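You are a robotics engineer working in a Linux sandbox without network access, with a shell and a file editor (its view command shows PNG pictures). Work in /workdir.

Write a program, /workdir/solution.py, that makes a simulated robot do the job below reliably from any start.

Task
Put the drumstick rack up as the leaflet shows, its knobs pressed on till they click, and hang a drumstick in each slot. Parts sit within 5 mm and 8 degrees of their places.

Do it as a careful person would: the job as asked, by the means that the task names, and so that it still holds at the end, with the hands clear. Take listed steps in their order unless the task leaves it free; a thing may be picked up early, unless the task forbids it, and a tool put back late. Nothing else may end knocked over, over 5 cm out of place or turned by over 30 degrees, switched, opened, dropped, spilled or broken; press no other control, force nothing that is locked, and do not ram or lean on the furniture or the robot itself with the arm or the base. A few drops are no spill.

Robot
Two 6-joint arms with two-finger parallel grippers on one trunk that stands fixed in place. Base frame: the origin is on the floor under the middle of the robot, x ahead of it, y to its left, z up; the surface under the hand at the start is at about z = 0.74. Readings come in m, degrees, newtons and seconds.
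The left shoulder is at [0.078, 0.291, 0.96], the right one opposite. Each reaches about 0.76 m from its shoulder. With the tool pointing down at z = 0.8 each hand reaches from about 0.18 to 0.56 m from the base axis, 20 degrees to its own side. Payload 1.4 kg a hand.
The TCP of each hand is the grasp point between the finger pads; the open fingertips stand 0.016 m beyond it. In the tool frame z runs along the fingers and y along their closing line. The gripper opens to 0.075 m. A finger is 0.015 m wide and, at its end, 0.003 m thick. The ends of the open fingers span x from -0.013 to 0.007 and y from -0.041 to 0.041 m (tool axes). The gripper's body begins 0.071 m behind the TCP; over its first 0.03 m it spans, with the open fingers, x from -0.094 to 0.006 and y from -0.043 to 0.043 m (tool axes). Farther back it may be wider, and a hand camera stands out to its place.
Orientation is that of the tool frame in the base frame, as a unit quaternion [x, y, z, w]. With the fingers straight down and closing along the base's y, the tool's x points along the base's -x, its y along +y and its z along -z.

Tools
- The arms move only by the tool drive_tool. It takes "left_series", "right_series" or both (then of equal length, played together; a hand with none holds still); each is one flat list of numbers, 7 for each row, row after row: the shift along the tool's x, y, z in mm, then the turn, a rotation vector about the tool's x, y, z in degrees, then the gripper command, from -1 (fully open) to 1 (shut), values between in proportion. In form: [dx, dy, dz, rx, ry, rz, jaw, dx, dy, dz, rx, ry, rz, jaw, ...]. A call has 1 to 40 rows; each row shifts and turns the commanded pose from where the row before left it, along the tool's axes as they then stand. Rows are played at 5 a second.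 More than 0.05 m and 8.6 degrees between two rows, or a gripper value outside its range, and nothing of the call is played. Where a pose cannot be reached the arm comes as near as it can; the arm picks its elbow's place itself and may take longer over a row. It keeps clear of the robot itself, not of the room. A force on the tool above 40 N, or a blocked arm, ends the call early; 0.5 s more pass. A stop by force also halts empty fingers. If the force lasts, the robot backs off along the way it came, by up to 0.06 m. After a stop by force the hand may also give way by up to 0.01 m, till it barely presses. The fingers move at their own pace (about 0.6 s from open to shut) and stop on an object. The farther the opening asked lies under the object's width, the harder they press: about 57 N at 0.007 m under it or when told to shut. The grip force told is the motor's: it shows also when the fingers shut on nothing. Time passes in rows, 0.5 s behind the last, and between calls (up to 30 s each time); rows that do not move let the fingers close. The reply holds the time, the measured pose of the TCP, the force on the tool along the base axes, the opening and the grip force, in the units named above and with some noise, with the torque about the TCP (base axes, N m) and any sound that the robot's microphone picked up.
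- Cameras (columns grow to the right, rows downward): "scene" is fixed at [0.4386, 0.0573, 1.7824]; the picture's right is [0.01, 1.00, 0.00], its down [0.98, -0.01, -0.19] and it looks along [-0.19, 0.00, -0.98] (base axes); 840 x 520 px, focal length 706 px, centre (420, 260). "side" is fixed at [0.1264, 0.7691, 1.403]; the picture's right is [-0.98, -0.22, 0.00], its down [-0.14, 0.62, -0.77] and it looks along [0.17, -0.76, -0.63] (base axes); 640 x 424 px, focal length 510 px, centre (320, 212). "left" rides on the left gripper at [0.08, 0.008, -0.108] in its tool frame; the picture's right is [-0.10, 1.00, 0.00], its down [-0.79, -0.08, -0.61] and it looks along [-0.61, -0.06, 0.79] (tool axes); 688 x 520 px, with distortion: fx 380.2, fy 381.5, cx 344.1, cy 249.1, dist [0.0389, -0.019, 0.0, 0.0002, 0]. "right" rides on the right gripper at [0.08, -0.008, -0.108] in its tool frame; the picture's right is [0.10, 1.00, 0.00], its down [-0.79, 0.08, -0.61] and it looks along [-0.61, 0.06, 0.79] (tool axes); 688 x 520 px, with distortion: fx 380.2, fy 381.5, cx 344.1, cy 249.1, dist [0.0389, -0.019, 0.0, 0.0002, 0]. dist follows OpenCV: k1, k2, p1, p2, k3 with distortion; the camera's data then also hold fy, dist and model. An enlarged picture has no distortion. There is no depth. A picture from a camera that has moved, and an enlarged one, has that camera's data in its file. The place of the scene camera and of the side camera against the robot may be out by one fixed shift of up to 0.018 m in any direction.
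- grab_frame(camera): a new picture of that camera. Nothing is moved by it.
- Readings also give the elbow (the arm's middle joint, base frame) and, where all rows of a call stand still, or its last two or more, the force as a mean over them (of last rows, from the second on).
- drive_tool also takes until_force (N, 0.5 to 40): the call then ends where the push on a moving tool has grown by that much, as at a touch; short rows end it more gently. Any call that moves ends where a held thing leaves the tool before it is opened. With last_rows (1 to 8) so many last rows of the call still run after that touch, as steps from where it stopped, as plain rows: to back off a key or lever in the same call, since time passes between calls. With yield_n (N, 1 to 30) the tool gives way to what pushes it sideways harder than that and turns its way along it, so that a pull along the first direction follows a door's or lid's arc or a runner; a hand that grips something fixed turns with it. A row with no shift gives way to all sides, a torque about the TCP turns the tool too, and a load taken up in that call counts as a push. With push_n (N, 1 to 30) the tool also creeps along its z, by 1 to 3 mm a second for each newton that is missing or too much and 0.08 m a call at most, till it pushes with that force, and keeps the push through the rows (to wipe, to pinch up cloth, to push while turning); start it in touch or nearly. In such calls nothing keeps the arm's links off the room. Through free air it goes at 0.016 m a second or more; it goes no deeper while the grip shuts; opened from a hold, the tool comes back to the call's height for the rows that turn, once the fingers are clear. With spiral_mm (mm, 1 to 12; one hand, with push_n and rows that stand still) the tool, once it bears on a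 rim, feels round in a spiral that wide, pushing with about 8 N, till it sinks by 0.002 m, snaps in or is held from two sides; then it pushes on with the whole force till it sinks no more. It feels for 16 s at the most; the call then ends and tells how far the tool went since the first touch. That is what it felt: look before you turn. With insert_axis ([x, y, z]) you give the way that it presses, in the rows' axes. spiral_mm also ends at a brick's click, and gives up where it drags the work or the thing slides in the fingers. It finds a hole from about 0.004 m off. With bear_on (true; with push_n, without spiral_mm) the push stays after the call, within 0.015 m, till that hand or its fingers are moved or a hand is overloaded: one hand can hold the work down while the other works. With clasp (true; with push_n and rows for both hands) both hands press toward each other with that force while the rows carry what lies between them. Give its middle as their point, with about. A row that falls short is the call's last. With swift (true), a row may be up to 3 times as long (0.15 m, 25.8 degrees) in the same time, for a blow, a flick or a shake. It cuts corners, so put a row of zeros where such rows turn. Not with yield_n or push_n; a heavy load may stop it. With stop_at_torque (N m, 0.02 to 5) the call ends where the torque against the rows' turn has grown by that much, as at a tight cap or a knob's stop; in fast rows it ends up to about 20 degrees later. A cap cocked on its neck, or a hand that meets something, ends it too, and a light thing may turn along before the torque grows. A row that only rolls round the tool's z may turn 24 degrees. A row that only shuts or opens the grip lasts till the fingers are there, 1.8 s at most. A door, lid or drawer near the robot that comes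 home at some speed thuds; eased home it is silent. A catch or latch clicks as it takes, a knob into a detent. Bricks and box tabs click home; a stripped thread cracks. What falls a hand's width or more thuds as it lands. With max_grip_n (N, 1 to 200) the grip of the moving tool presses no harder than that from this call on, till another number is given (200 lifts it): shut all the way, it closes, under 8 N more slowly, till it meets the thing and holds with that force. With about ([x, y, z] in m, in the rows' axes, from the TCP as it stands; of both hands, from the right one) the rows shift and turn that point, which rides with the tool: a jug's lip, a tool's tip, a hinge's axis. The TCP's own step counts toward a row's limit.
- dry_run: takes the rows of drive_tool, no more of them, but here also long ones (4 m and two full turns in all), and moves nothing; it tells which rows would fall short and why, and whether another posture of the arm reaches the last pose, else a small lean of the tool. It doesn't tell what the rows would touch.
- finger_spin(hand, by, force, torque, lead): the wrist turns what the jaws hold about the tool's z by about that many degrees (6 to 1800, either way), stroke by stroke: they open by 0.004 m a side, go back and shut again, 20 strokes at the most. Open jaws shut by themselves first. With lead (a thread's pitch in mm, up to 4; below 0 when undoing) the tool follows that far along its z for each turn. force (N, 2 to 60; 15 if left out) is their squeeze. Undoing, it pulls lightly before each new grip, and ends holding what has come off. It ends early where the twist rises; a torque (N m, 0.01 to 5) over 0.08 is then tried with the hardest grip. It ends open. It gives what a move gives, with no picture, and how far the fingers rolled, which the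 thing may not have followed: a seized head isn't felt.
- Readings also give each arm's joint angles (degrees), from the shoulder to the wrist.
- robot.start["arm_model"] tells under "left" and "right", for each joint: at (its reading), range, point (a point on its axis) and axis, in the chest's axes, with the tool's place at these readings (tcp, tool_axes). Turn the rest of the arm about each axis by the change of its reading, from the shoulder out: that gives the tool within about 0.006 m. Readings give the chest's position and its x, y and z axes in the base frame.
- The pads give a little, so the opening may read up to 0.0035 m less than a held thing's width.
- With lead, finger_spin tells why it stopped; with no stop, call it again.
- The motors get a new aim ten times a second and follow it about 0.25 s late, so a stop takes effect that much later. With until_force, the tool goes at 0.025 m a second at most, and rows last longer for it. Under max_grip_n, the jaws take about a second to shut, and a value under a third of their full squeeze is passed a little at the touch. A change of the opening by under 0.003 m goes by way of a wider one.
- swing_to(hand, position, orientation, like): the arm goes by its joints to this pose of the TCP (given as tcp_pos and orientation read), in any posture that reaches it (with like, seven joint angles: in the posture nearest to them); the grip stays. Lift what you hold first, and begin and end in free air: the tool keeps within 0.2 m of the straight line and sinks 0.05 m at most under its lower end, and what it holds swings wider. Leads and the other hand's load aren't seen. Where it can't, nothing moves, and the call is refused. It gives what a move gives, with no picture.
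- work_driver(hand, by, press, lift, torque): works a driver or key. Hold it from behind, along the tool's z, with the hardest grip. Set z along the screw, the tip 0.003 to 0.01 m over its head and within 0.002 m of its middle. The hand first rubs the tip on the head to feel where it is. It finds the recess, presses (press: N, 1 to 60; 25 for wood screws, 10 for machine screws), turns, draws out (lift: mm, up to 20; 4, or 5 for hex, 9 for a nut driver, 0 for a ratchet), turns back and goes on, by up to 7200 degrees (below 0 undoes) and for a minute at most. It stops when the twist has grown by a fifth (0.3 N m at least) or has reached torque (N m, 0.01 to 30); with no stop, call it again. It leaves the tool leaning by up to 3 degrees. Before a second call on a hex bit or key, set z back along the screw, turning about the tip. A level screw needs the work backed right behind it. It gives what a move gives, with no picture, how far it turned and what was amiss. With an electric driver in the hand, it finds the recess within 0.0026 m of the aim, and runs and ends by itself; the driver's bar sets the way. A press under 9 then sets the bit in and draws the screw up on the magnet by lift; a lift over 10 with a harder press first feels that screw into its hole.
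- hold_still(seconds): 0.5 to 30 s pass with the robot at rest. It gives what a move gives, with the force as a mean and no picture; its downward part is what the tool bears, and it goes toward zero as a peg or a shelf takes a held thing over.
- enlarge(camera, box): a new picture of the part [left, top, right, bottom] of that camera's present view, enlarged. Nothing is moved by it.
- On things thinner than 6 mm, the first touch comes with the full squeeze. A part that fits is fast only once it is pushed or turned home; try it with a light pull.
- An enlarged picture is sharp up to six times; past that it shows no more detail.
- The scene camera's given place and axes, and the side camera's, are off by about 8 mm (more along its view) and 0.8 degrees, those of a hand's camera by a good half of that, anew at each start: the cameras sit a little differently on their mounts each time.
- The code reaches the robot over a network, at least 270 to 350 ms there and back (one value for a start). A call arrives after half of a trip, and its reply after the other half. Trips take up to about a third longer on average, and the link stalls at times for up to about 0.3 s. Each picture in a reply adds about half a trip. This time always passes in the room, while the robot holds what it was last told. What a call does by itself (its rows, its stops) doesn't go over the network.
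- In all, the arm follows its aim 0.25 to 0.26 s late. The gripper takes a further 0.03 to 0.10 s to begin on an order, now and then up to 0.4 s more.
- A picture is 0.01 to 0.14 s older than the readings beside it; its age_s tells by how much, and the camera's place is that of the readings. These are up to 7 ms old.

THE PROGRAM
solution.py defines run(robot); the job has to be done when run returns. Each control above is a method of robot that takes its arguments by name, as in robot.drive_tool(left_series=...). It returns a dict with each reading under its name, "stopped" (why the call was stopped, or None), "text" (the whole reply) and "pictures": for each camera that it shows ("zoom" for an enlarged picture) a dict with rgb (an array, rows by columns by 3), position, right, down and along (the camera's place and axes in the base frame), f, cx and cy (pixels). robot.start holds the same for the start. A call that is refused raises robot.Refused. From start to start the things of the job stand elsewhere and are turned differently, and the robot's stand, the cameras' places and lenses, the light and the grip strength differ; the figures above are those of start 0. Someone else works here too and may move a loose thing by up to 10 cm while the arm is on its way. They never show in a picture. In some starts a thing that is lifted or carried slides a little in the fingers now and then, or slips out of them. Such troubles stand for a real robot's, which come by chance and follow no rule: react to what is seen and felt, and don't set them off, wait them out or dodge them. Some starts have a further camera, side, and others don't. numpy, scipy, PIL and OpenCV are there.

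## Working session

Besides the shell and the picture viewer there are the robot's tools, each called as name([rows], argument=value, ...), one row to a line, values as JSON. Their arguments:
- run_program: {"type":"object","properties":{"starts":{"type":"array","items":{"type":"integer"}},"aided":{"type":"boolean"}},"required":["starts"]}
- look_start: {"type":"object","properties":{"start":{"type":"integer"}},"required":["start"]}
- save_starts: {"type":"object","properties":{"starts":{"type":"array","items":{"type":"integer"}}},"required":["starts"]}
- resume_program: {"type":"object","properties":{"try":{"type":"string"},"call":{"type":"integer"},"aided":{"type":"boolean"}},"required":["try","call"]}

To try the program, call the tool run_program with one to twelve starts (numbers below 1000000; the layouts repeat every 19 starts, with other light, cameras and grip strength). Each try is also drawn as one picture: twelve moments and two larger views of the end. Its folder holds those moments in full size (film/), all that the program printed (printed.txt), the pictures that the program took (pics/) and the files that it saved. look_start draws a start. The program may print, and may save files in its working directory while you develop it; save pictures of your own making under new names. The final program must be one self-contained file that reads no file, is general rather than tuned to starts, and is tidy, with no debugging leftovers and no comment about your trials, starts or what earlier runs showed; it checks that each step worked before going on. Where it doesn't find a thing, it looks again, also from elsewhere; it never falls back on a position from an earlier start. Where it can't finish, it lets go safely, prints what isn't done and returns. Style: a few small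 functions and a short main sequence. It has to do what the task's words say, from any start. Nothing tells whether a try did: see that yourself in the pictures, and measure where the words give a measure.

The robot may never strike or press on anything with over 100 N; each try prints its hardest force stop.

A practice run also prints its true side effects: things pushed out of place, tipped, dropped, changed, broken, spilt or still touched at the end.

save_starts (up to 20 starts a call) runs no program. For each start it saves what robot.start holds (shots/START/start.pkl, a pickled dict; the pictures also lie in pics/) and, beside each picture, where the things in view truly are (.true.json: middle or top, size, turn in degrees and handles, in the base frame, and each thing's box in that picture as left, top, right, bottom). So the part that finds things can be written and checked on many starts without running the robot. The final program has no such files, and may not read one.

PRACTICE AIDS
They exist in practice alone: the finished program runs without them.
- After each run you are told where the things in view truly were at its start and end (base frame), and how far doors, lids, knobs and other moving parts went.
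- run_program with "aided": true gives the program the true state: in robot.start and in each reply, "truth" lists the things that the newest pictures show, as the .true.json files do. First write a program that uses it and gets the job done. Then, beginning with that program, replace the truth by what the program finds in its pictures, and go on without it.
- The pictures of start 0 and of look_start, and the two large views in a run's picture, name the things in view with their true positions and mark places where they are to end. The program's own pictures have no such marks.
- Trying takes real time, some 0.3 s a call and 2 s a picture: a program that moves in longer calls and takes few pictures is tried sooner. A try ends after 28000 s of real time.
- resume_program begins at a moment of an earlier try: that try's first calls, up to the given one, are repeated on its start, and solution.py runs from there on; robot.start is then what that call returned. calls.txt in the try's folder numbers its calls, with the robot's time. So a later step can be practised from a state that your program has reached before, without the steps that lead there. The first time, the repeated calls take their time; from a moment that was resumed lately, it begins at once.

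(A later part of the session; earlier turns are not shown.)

View /workdir/tmp/a.png

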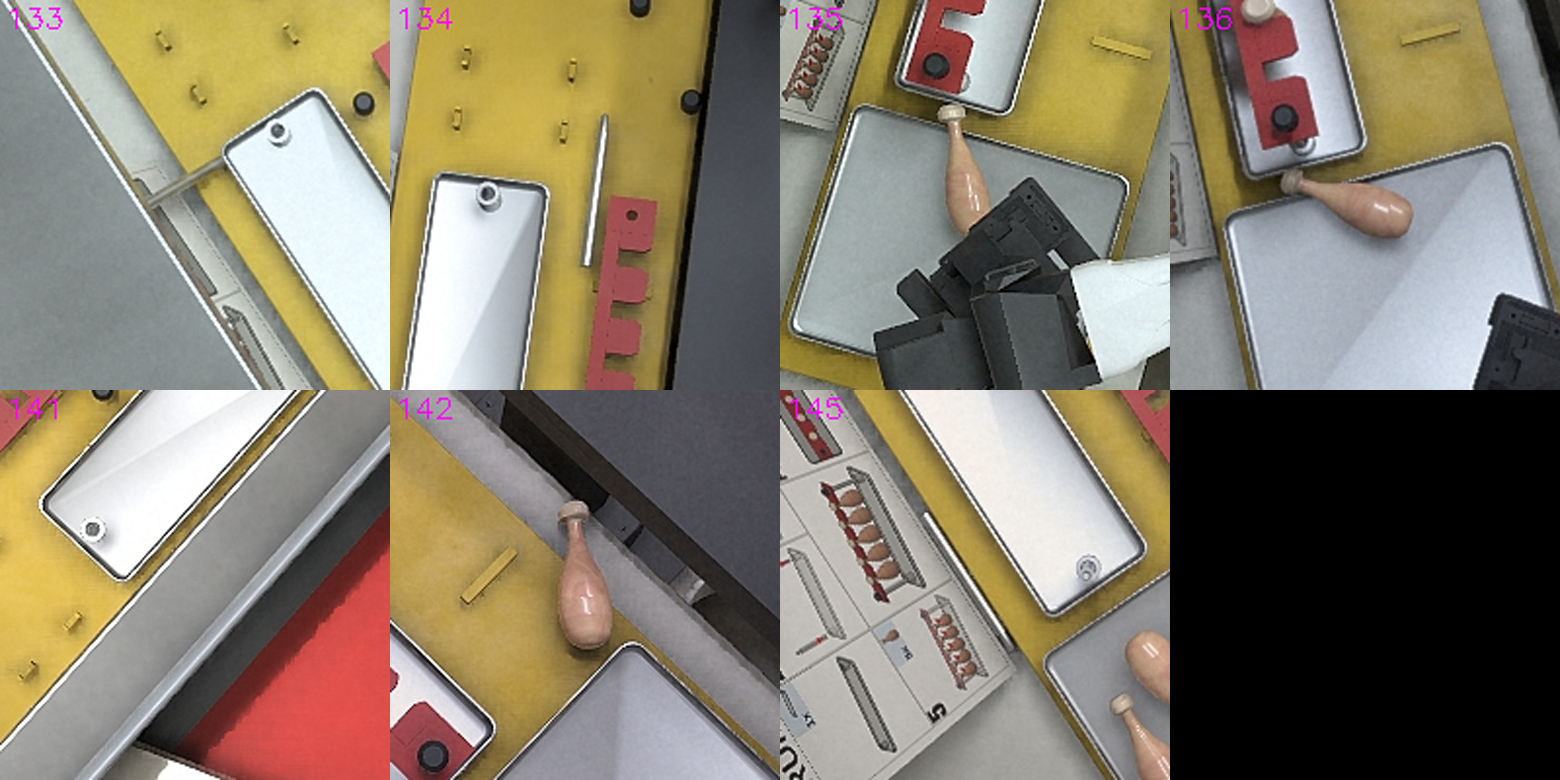

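```bash
cd /workdir && wc -l src/* && cat src/70_handle.py src/80_build.py
```

```text
  137 src/10_geom.py
  154 src/20_shapes.py
  338 src/30_vision.py
   90 src/40_arm.py
  274 src/50_cell.py
  271 src/60_find.py
  103 src/65_watch.py
  253 src/70_handle.py
  178 src/80_build.py
 1798 total
# ---------------------------------------------------------------- picking up and putting down

# The place on the thing and its width there, how much wider the fingers open, the hand's turn
# relative to the thing as it lies, how far toward the fingertips the place lies, and, if the
# thing is to swing down in a light grip as it is lifted, the hand's pitch when it hangs.
Grasp = collections.namedtuple("Grasp", "place width spare yaw pitch depth hang", defaults=[0])
Choice = collections.namedtuple("Choice", "ease arm thing grasp", defaults=[0, None, None, None])

PITCHES = (-38, -30, -24, -20, -17, -14, -11, -8, -5, 0, 6, 12, 20, 28, 37, 46)
GRASP_RANGES = {
    "post": [(np.outer((80, 90, 70, 99, 60), Z), [12], [16], (0, 180), PITCHES, (8.5, 12.5))],
    "bar": [([(-11, 26.5, 4.5), (-11, -26.5, 4.5)], [35], [13], (0, 180), PITCHES, (8, 13.5)),
            ([(0, 26.5, 4.5), (0, -26.5, 4.5)], [48], (13, 8), (90, -90), PITCHES, (9, 13.5))],
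    "knob": [(np.outer((11, 5), Z), [22], [14], range(0, 360, 15), PITCHES, [9])],
    "drumstick": [([Z], [24], [9], (0, 180), PITCHES, [8], (15, 25, 35))],
}
LIFT, HOIST = shift(Z * 45), shift(Z * 145)
LIGHT_GRIP, FULL_GRIP = 5, 200
# How far off its way a thing may lean, and how it may be tilted when it is put down.
LEANS = {"drumstick": (0, 7, -7, 14, -14)}
LANDINGS = {"drumstick": [-35], "knob": (0, 24, -24)}


def upright(thing):
    return abs(thing.axis[2]) > 0.7


def liking(grasp):
    return (1 - abs(grasp.pitch) / 200) * (1 - grasp.hang / 400) * 8 / grasp.depth * (1 if grasp.spare > 8 else 0.6)


def grasps(thing):
    """The grasps that suit a thing as it lies, the best liked first."""
    options = [Grasp(*values) for ranges in GRASP_RANGES[thing.kind] for values in itertools.product(*ranges)]
    options = [g._replace(hang=0) for g in options] if upright(thing) else [g for g in options if g.yaw % 180 == 0]
    return sorted(options, key=liking, reverse=True)


def grasp_pose(thing, grasp):
    _, across, up = thing.pose[:3, :3].T
    if not upright(thing):
        across, up = np.cross(Z, up), Z - up[2] * up * (not grasp.hang)
    return (frame(thing.point(*grasp.place), up * np.sign(up[2]), across)
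            @ tool_pose(0, grasp.yaw, grasp.pitch) @ shift(-Z * grasp.depth))


def above(thing, grasp, height=45):
    """The tool's pose on its way down to a grasp; near the pedestal that way slants."""
    return shift(height * (Z + X * ramp(thing.middle()[0], 205, 185) / 2)) @ grasp_pose(thing, grasp)


def withdrawn(tool):
    return shift(Z * 20) @ tool @ shift(-Z * 28)


def lifted(thing, grasp):
    """The tool's pose once the thing has been picked up, and that pose as seen from the thing."""
    if not grasp.hang:
        return above(thing, grasp), inv(thing.pose) @ grasp_pose(thing, grasp)
    return (HOIST @ grasp_pose(thing, grasp._replace(pitch=grasp.hang)),
            tool_pose(grasp.place, 0, grasp.hang) @ shift(-Z * grasp.depth))


def ease(room, tools, least):
    """How comfortably the tool can take all these poses; zero if no more than the least asked."""
    postures, worst = [], 14
    for tool in tools:
        postures.append(room.arm.joints(tool))
        if postures[-1] is None or (worst := min(worst, joint_room(postures[-1]))) <= least:
            return 0
    for q in postures[::-1]:
        if (worst := min(worst, 3 * room.gap(q))) <= least:
            return 0
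    return worst


def best_way(room, ways, hold, least=0):
    """The easiest of some ways of the held thing, with its ease; the fingers have to open level."""
    best = 0, None
    for way in (way for way in ways if abs(way[-1, 2] @ hold[:, 1]) < 0.3):
        tools = [*way @ hold, withdrawn(way[-1] @ hold)]
        best = max(best, (ease(room, tools, max(best[0], least)), way), key=lambda entry: entry[0])
    return best


def choose_grasp(cell, things, ways, least=1.5):
    """The easiest choice for picking one of the things up and taking it along one of the ways.

    It is the better if it leaves the thing room to turn a little in the fingers.
    """
    best = Choice()
    for thing, arm in itertools.product(things, cell.arms):
        room, missed = Room(cell, arm, [thing], alone=True), cell.missed(thing)
        for grasp in grasps(thing):
            tool, (raised, hold) = grasp_pose(thing, grasp), lifted(thing, grasp)
            luck = np.prod([0.5 if (old.yaw, old.depth) == (grasp.yaw, grasp.depth) else 0.8 for old in missed])
            needed = max(best.ease / luck, least) / liking(grasp)
            room.carry(grasp.width + (-4 if grasp.hang else grasp.spare))
            if picking := ease(room, [*between(raised, tool, 5 if grasp.hang else 2), above(thing, grasp), tool], needed):
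                if placing := best_way(room, ways, hold, needed)[0]:
                    turned = min(best_way(room, ways, hold @ turn(Y * slip))[0] for slip in (-5, 5))
                    score = (min(picking, placing) + min(picking, placing, turned)) / 2 * liking(grasp) * luck
                    best = max(best, Choice(score, arm, thing, grasp), key=lambda choice: choice.ease)
    log("grasp", best[0], best[1] and (best[1].hand, best[2].kind, best[2].point()), best[3] and tuple(best[3]))
    return best


def check_load(cell, arm, *cameras):
    """Looks at the held thing, which may have slid in the fingers."""
    confirm(cell, arm.load, *(cell.picture(camera) for camera in (arm.camera, *cameras)))


def take_hold(cell, arm, thing, grasp):
    """Grips a thing, looking at it on the way in."""
    cell.misses.append((thing.middle(), grasp))
    arm.jaw, arm.grasp = grasp.width + grasp.spare, grasp
    approach(cell, arm, [above(thing, grasp), grasp_pose(thing, grasp), lifted(thing, grasp)[0]])
    for height, within in ((27, 5), (0, 1)):
        confirm(cell, thing, cell.picture(arm.camera))
        if Room(cell, arm, [thing]).gap_at(grasp_pose(thing, grasp)) < -4:
            raise Setback(f"the {thing.kind} has got out of the hand's reach")
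        settle(cell, arm, above(thing, grasp, height), within)
    log("at grasp", twist_between(arm.pose, grasp_pose(thing, grasp)), arm.force)
    set_jaw(cell, arm, 0, max_grip_n=LIGHT_GRIP if grasp.hang else FULL_GRIP)
    log("opening", arm.opening, arm.force)
    if not -5 < arm.opening - grasp.width < 2.5:
        raise Setback(f"the fingers missed the {thing.kind}")
    cell.misses.pop()
    arm.load = thing
    cell.put(arm.grip, arm, GRIP_DOUBT[thing.kind], arm.pose @ shift(Z * grasp.depth))
    cell.put(thing, arm.grip, np.zeros(6), arm.pose @ inv(lifted(thing, grasp)[1]))


def pick(cell, arm, thing, grasp):
    """Grips and lifts a thing; one that swings down is gripped firmly as soon as it hangs free."""
    rise, floor = inv(grasp_pose(thing, grasp)) @ lifted(thing, grasp)[0], thing.cloud()[:, 2].min()
    take_hold(cell, arm, thing, grasp)
    raised = arm.pose @ rise
    if grasp.hang:
        lowest = apply(raised @ inv(arm.pose), thing.cloud())[:, 2].min()
        glide(cell, arm, shift(Z * (floor + 5 - lowest)) @ raised, pace=0.2, wait=2)
        set_jaw(cell, arm, 0, max_grip_n=FULL_GRIP)
    glide(cell, arm, raised, pace=0.2, wait=2)
    check_load(cell, arm)


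def holding(arm, pose):
    """The tool's pose at which the held thing has this pose."""
    return pose @ inv(arm.load.pose) @ arm.pose


def way_for_load(cell, arm, ways):
    """The easiest of the ways for the thing as it is held, or None."""
    room, hold = Room(cell, arm, alone=True).carry(arm.grasp.width + arm.grasp.spare), holding(arm, np.eye(4))
    found = (best_way(room, [way @ turn(Y * lean) for way in ways], hold)[1] for lean in LEANS.get(arm.load.kind, [0]))
    return next((way for way in found if way is not None), None)


def carry_to(cell, arm, ways):
    """Brings the held thing to the beginning of one of the ways, and returns that way."""
    for _ in range(3):
        if (way := way_for_load(cell, arm, ways)) is None:
            raise Setback(f"the {arm.load.kind} cannot be brought to its place in this grip")
        approach(cell, arm, holding(arm, way))
        cell.belief.track(arm.grip, GRIP_DOUBT[arm.load.kind])
        before = arm.grip.state
        with contextlib.suppress(Setback):
            check_load(cell, arm)
        if norm(twist_between(before, arm.grip.state)) < 5:
            break
    return way


def let_go(cell, arm):
    arm.load = None
    set_jaw(cell, arm, arm.grasp.width + arm.grasp.spare)
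    glide(cell, arm, withdrawn(arm.pose), pace=0.2)


def free_places(cell, thing, near):
    """Poses in which a thing could rest clear of all else, those near a point first."""
    kind, places, jitter = thing.kind, [], np.random.default_rng(len(cell.misses))
    others = cKDTree(cloud_tree(t for t in [*cell.things, *cell.fixtures, cell.pedestal] if t is not thing).data[:, :2])
    spots = apply(cell.board.pose, list(itertools.product(range(-100, 101, 25), range(-375, 376, 30), [0])))
    spots = spots[(np.abs(apply(inv(cell.pan.pose), spots)[:, :2]) > (60, 172)).any(1)]
    spread = 50 + 80 * len(cell.missed(thing))
    rests = [(rest, yaws) for rest, yaws in RESTS[kind][:2] if rest[2, 2] * thing.axis[2] > -0.7]
    for (rest, yaws), point in itertools.product(rests, spots):
        for yaw in range(0, 360, 45) if len(yaws) > 1 else yaws:
            cloud = Body(kind, pose := shift(point) @ turn(Z * yaw) @ rest).cloud()
            if (gap := min(others.query(cloud[::7, :2], distance_upper_bound=25)[0].min(), 25)) > 10:
                cost = norm(point - near) - 300 * pose[2, 2] - 20 * gap + jitter.normal(0, spread)
                places.append((cost, shift(Z * (point[2] - cloud[:, 2].min())) @ pose))
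    return [pose for _, pose in sorted(places, key=lambda place: place[0])]


def ways_down(thing, place):
    """Ways to put a thing down so that it comes to rest in this place."""
    cloud, ways = Body(thing.kind).cloud(), []
    for tilt in LANDINGS.get(thing.kind, [0]) if min(place[2, 2], thing.axis[2]) < 0.7 else [0]:
        pose = place @ shift(cloud.mean(0)) @ turn(Y * tilt) @ shift(-cloud.mean(0))
        sunk = apply(place, cloud)[:, 2].min() - apply(pose, cloud)[:, 2].min()
        way = np.array([shift(Z * (sunk + height)) @ pose for height in (45, 2)])
        ways += [way @ turn(Z * spin) for spin in SPINS[thing.kind]]
    return ways


def put_down(cell, arm, places):
    """Lays the held thing in the easiest of some places."""
    thing = arm.load
    way = carry_to(cell, arm, [way for place in places for way in ways_down(thing, place)])
    with contextlib.suppress(Setback):
        settle(cell, arm, holding(arm, way[-1]), 2)
    cell.lay(thing, 1, min(places, key=lambda place: norm((ways_down(thing, place)[0] - way)[..., 2:] * (30, 1))))
    let_go(cell, arm)


def relay(cell, thing, ways):
    """Moves a thing to where it is easily picked up for these ways; tells whether that was possible.

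    When that has failed twice, any new place will do as a step on the way.
    """
    anywhere = len(cell.missed(thing)) > 1
    cell.things.remove(thing)
    for place in free_places(cell, thing, ways[0][0][:3, 3] * (0.7, 0.3, 1))[:40]:
        choice = choose_grasp(cell, [thing], ways_down(thing, place), 3)
        if choice.arm and (anywhere or choose_grasp(cell, [Body(thing.kind, place)], ways, 4).arm):
            cell.things.append(thing)
            pick(cell, *choice[1:])
            put_down(cell, choice.arm, [place])
            return True
    cell.things.append(thing)
    return False


def fetch(cell, kind, ways):
    """Picks up a loose thing of this kind, so that it can go along one of the ways; returns the arm."""
    if not cell.loose(kind):
        raise Setback(f"no loose {kind} is to be seen")
    thing, *others = cell.loose(kind)
    thing = others and choose_grasp(cell, cell.loose(kind), ways).thing or thing
    examine(cell, thing)
    choice = choose_grasp(cell, [thing], ways)
    if choice.ease < 4 * 0.5 ** len(cell.missed(thing)) and relay(cell, thing, ways):
        examine(cell, thing)
        choice = choose_grasp(cell, [thing], ways)
    if not choice.arm:
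        cell.misses.append((thing.middle(), grasps(thing)[0]))
        raise Setback(f"no {kind} can be reached")
    pick(cell, *choice[1:])
    return choice.arm


# ---------------------------------------------------------------- putting the rack up

PATIENCE = 10


def line_up(cell, arm, seat):
    """Carries the held thing to the mouth of its seat; returns its whole way, seen from the seat."""
    tolerance, origin = FITTINGS[seat.kind].tolerance, seat.pose(cell)
    way = inv(origin) @ carry_to(cell, arm, seat.ways(cell))
    expect(cell, arm.load)
    sweep = apply(origin, way[:, :3, 3]) - apply(origin, way[0, :3, 3])
    sight_in(cell, arm, seat, tolerance * np.r_[1.1, 1.1, 2], sweep)
    guide(cell, arm, seat, way[1], 1.5)
    check_load(cell, arm, cell.other(arm).camera)
    sight_in(cell, arm, seat, (1.5, 1.5, 3), sweep)
    guide(cell, arm, seat, way[2], 1.3 * tolerance)
    return way


def guide(cell, arm, seat, pose, within):
    """Feels the held thing's way to a pose as seen from its seat."""
    points = apply(inv(holding(arm, np.eye(4))), np.array(FITTINGS[seat.kind].mouths) * Y)
    settle(cell, arm, holding(arm, seat.pose(cell) @ pose), within, points)


def press_home(cell, arm):
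    """Presses the held knob down, till it clicks or as hard as is safe, and eases off again."""
    for _ in range(6):
        if cell.sounds or arm.force[2] > 25:
            break
        glide(cell, arm, shift(-Z * 3.5) @ arm.pose, pace=0.05, wait=2)
        log("press", arm.force)
    if arm.force[2] > 8:
        glide(cell, arm, shift(Z * arm.force[2] / 4) @ arm.pose, pace=0.1)


def put_in(cell, arm, seat, way):
    """Moves the held thing into its seat; if it does not go in, it is drawn back unless it clicks on."""
    cell.sounds.clear()
    try:
        for pose in way[3:]:
            guide(cell, arm, seat, pose, 2)
        if seat.kind == "knob":
            return press_home(cell, arm)
        check_load(cell, arm, cell.other(arm).camera)
        if cell.belief.match(*cell.rack) < 0.5:
            expect(cell, cell.pan)
        log("misfit", seat.misfit(cell, arm.load, way[-1][:3, 3]), seat.misfit(cell, arm.load), cell.belief.match(*cell.rack, benefit=1))
        if seat.misfit(cell, arm.load, way[-1][:3, 3]) > 8:
            raise Setback(f"the {seat.name} did not go into its place")
    except Setback:
        for pose in way[2::-1]:
            if arm.opening > 3 and not cell.sounds:
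                guide(cell, arm, seat, pose, 4)
        if not cell.sounds:
            raise
        guide(cell, arm, seat, way[-1], 3)


def release(cell, arm, seat):
    """Lets go of the thing in its seat, and looks whether it stays there."""
    thing = arm.load
    cell.belief.fade(cell.pan, 0.995, LYING_DOUBT["pan"])
    for part in cell.rack[1:]:
        cell.belief.fade(part, 0.8, FITTINGS[part.kind].doubt)
    cell.put(thing, cell.pan, FITTINGS[seat.kind].doubt, seat.pose(cell))
    let_go(cell, arm)
    if cell.sounds:
        cell.fitted.add(thing)
    confirm(cell, thing, *(cell.picture(each.camera) for each in cell.arms))
    log("INSTALLED", seat.name, seat.misfit(cell, thing), twist_between(seat.pose(cell), thing.pose))


def set_right(cell, seat, thing):
    """Grips a thing that is nearly in its seat and moves it there; a knob beside its pin is picked up.

    A knob that sits right and makes no sound when it is pressed again has clicked before.
    """
    beside = seat.kind == "knob" and norm((thing.point() - seat.pose(cell)[:3, 3])[:2]) > 5
    _, arm, _, grasp = choose_grasp(cell, [thing], [way if beside else way[-1:] for way in seat.ways(cell)], 0)
    if not arm:
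        raise Setback(f"the {seat.name} cannot be set right")
    if beside:
        return pick(cell, arm, thing, grasp)
    take_hold(cell, arm, thing, grasp)
    way = inv(seat.pose(cell)) @ min(seat.ways(cell), key=lambda way: norm(way[-1] - thing.pose))
    way[3:] = way[-1]
    put_in(cell, arm, seat, way)
    release(cell, arm, seat)
    cell.fitted.add(thing)


def install(cell, seat):
    if not cell.loads and seat.occupant(cell):
        set_right(cell, seat, seat.occupant(cell))
    if not seat.occupant(cell):
        arm = next((arm for arm in cell.arms if arm.load), None) or fetch(cell, seat.kind, seat.ways(cell))
        put_in(cell, arm, seat, line_up(cell, arm, seat))
        release(cell, arm, seat)
    if not seat.done(cell):
        raise Setback(f"the {seat.name} is not home yet")


def back_off(cell):
    """Notes what has slipped away, opens fingers that hold nothing, and lifts the hands clear."""
    for arm in cell.arms:
        if arm.load and arm.opening < 3:
            cell.things.remove(arm.load)
            arm.load = None
        if not arm.load and not arm.jaw:
            set_jaw(cell, arm, min(arm.opening + arm.grasp.spare, FULL_OPENING))
        if Room(cell, arm).gap(arm.q) < SAFE_GAP:
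            glide(cell, arm, LIFT @ arm.pose, pace=0.2, until_force=15)


def empty_hands(cell):
    for arm in (arm for arm in cell.arms if arm.load):
        put_down(cell, arm, free_places(cell, arm.load, arm.point())[:150])


def open_seats(cell):
    return [seat for seat in SEATS if not seat.done(cell)]


def recover(cell, afresh):
    """Gets the hands clear, looks at everything anew, and puts down what cannot go on as it is held."""
    back_off(cell)
    for arm in cell.arms:
        cell.belief.fade(arm, 0.99, ARM_DOUBT)
    for thing in (thing for kind in LYING_DOUBT if kind != "board" for thing in cell.loose(kind)):
        cell.belief.fade(thing, 0.96, LYING_DOUBT[thing.kind])
    look_again(cell)
    for arm, seat in itertools.product((arm for arm in cell.arms if arm.load), open_seats(cell)[:1]):
        if afresh or seat.kind != arm.load.kind or seat.occupant(cell) or way_for_load(cell, arm, seat.ways(cell)) is None:
            empty_hands(cell)


def assemble(cell):
    """Works through the seats in the leaflet's order, looking anew after each setback and at the end."""
    setbacks, unsure = collections.Counter(), False
    while unsure or open_seats(cell):
        seat = next(iter(open_seats(cell)), None)
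        try:
            if unsure:
                recover(cell, afresh=setbacks[seat] % 4 == 3)
            else:
                install(cell, seat)
            unsure = not unsure and not open_seats(cell)
        except Setback as setback:
            print("Setback:", setback)
            log("SETBACK", setback)
            setbacks[seat], unsure = setbacks[seat] + 1, True
            if setbacks[seat] == PATIENCE:
                return


def withdraw(cell):
    """Leaves the hands empty and clear."""
    for step in (back_off, empty_hands):
        with contextlib.suppress(Setback):
            step(cell)
    for arm in cell.arms:
        with contextlib.suppress(Setback):
            if arm.load:
                drop = arm.load.cloud()[:, 2].min() - cell.level.point()[2]
                glide(cell, arm, shift(-Z * drop) @ arm.pose, until_force=8)
                cell.lay(arm.load)
                let_go(cell, arm)
            travel(cell, arm, parked(arm))


def run(robot):
    cell = take_stock(robot)
    if cell.things:
        assemble(cell)
        withdraw(cell)
    for seat in open_seats(cell):
        print(f"Not done: the {seat.name}")
```

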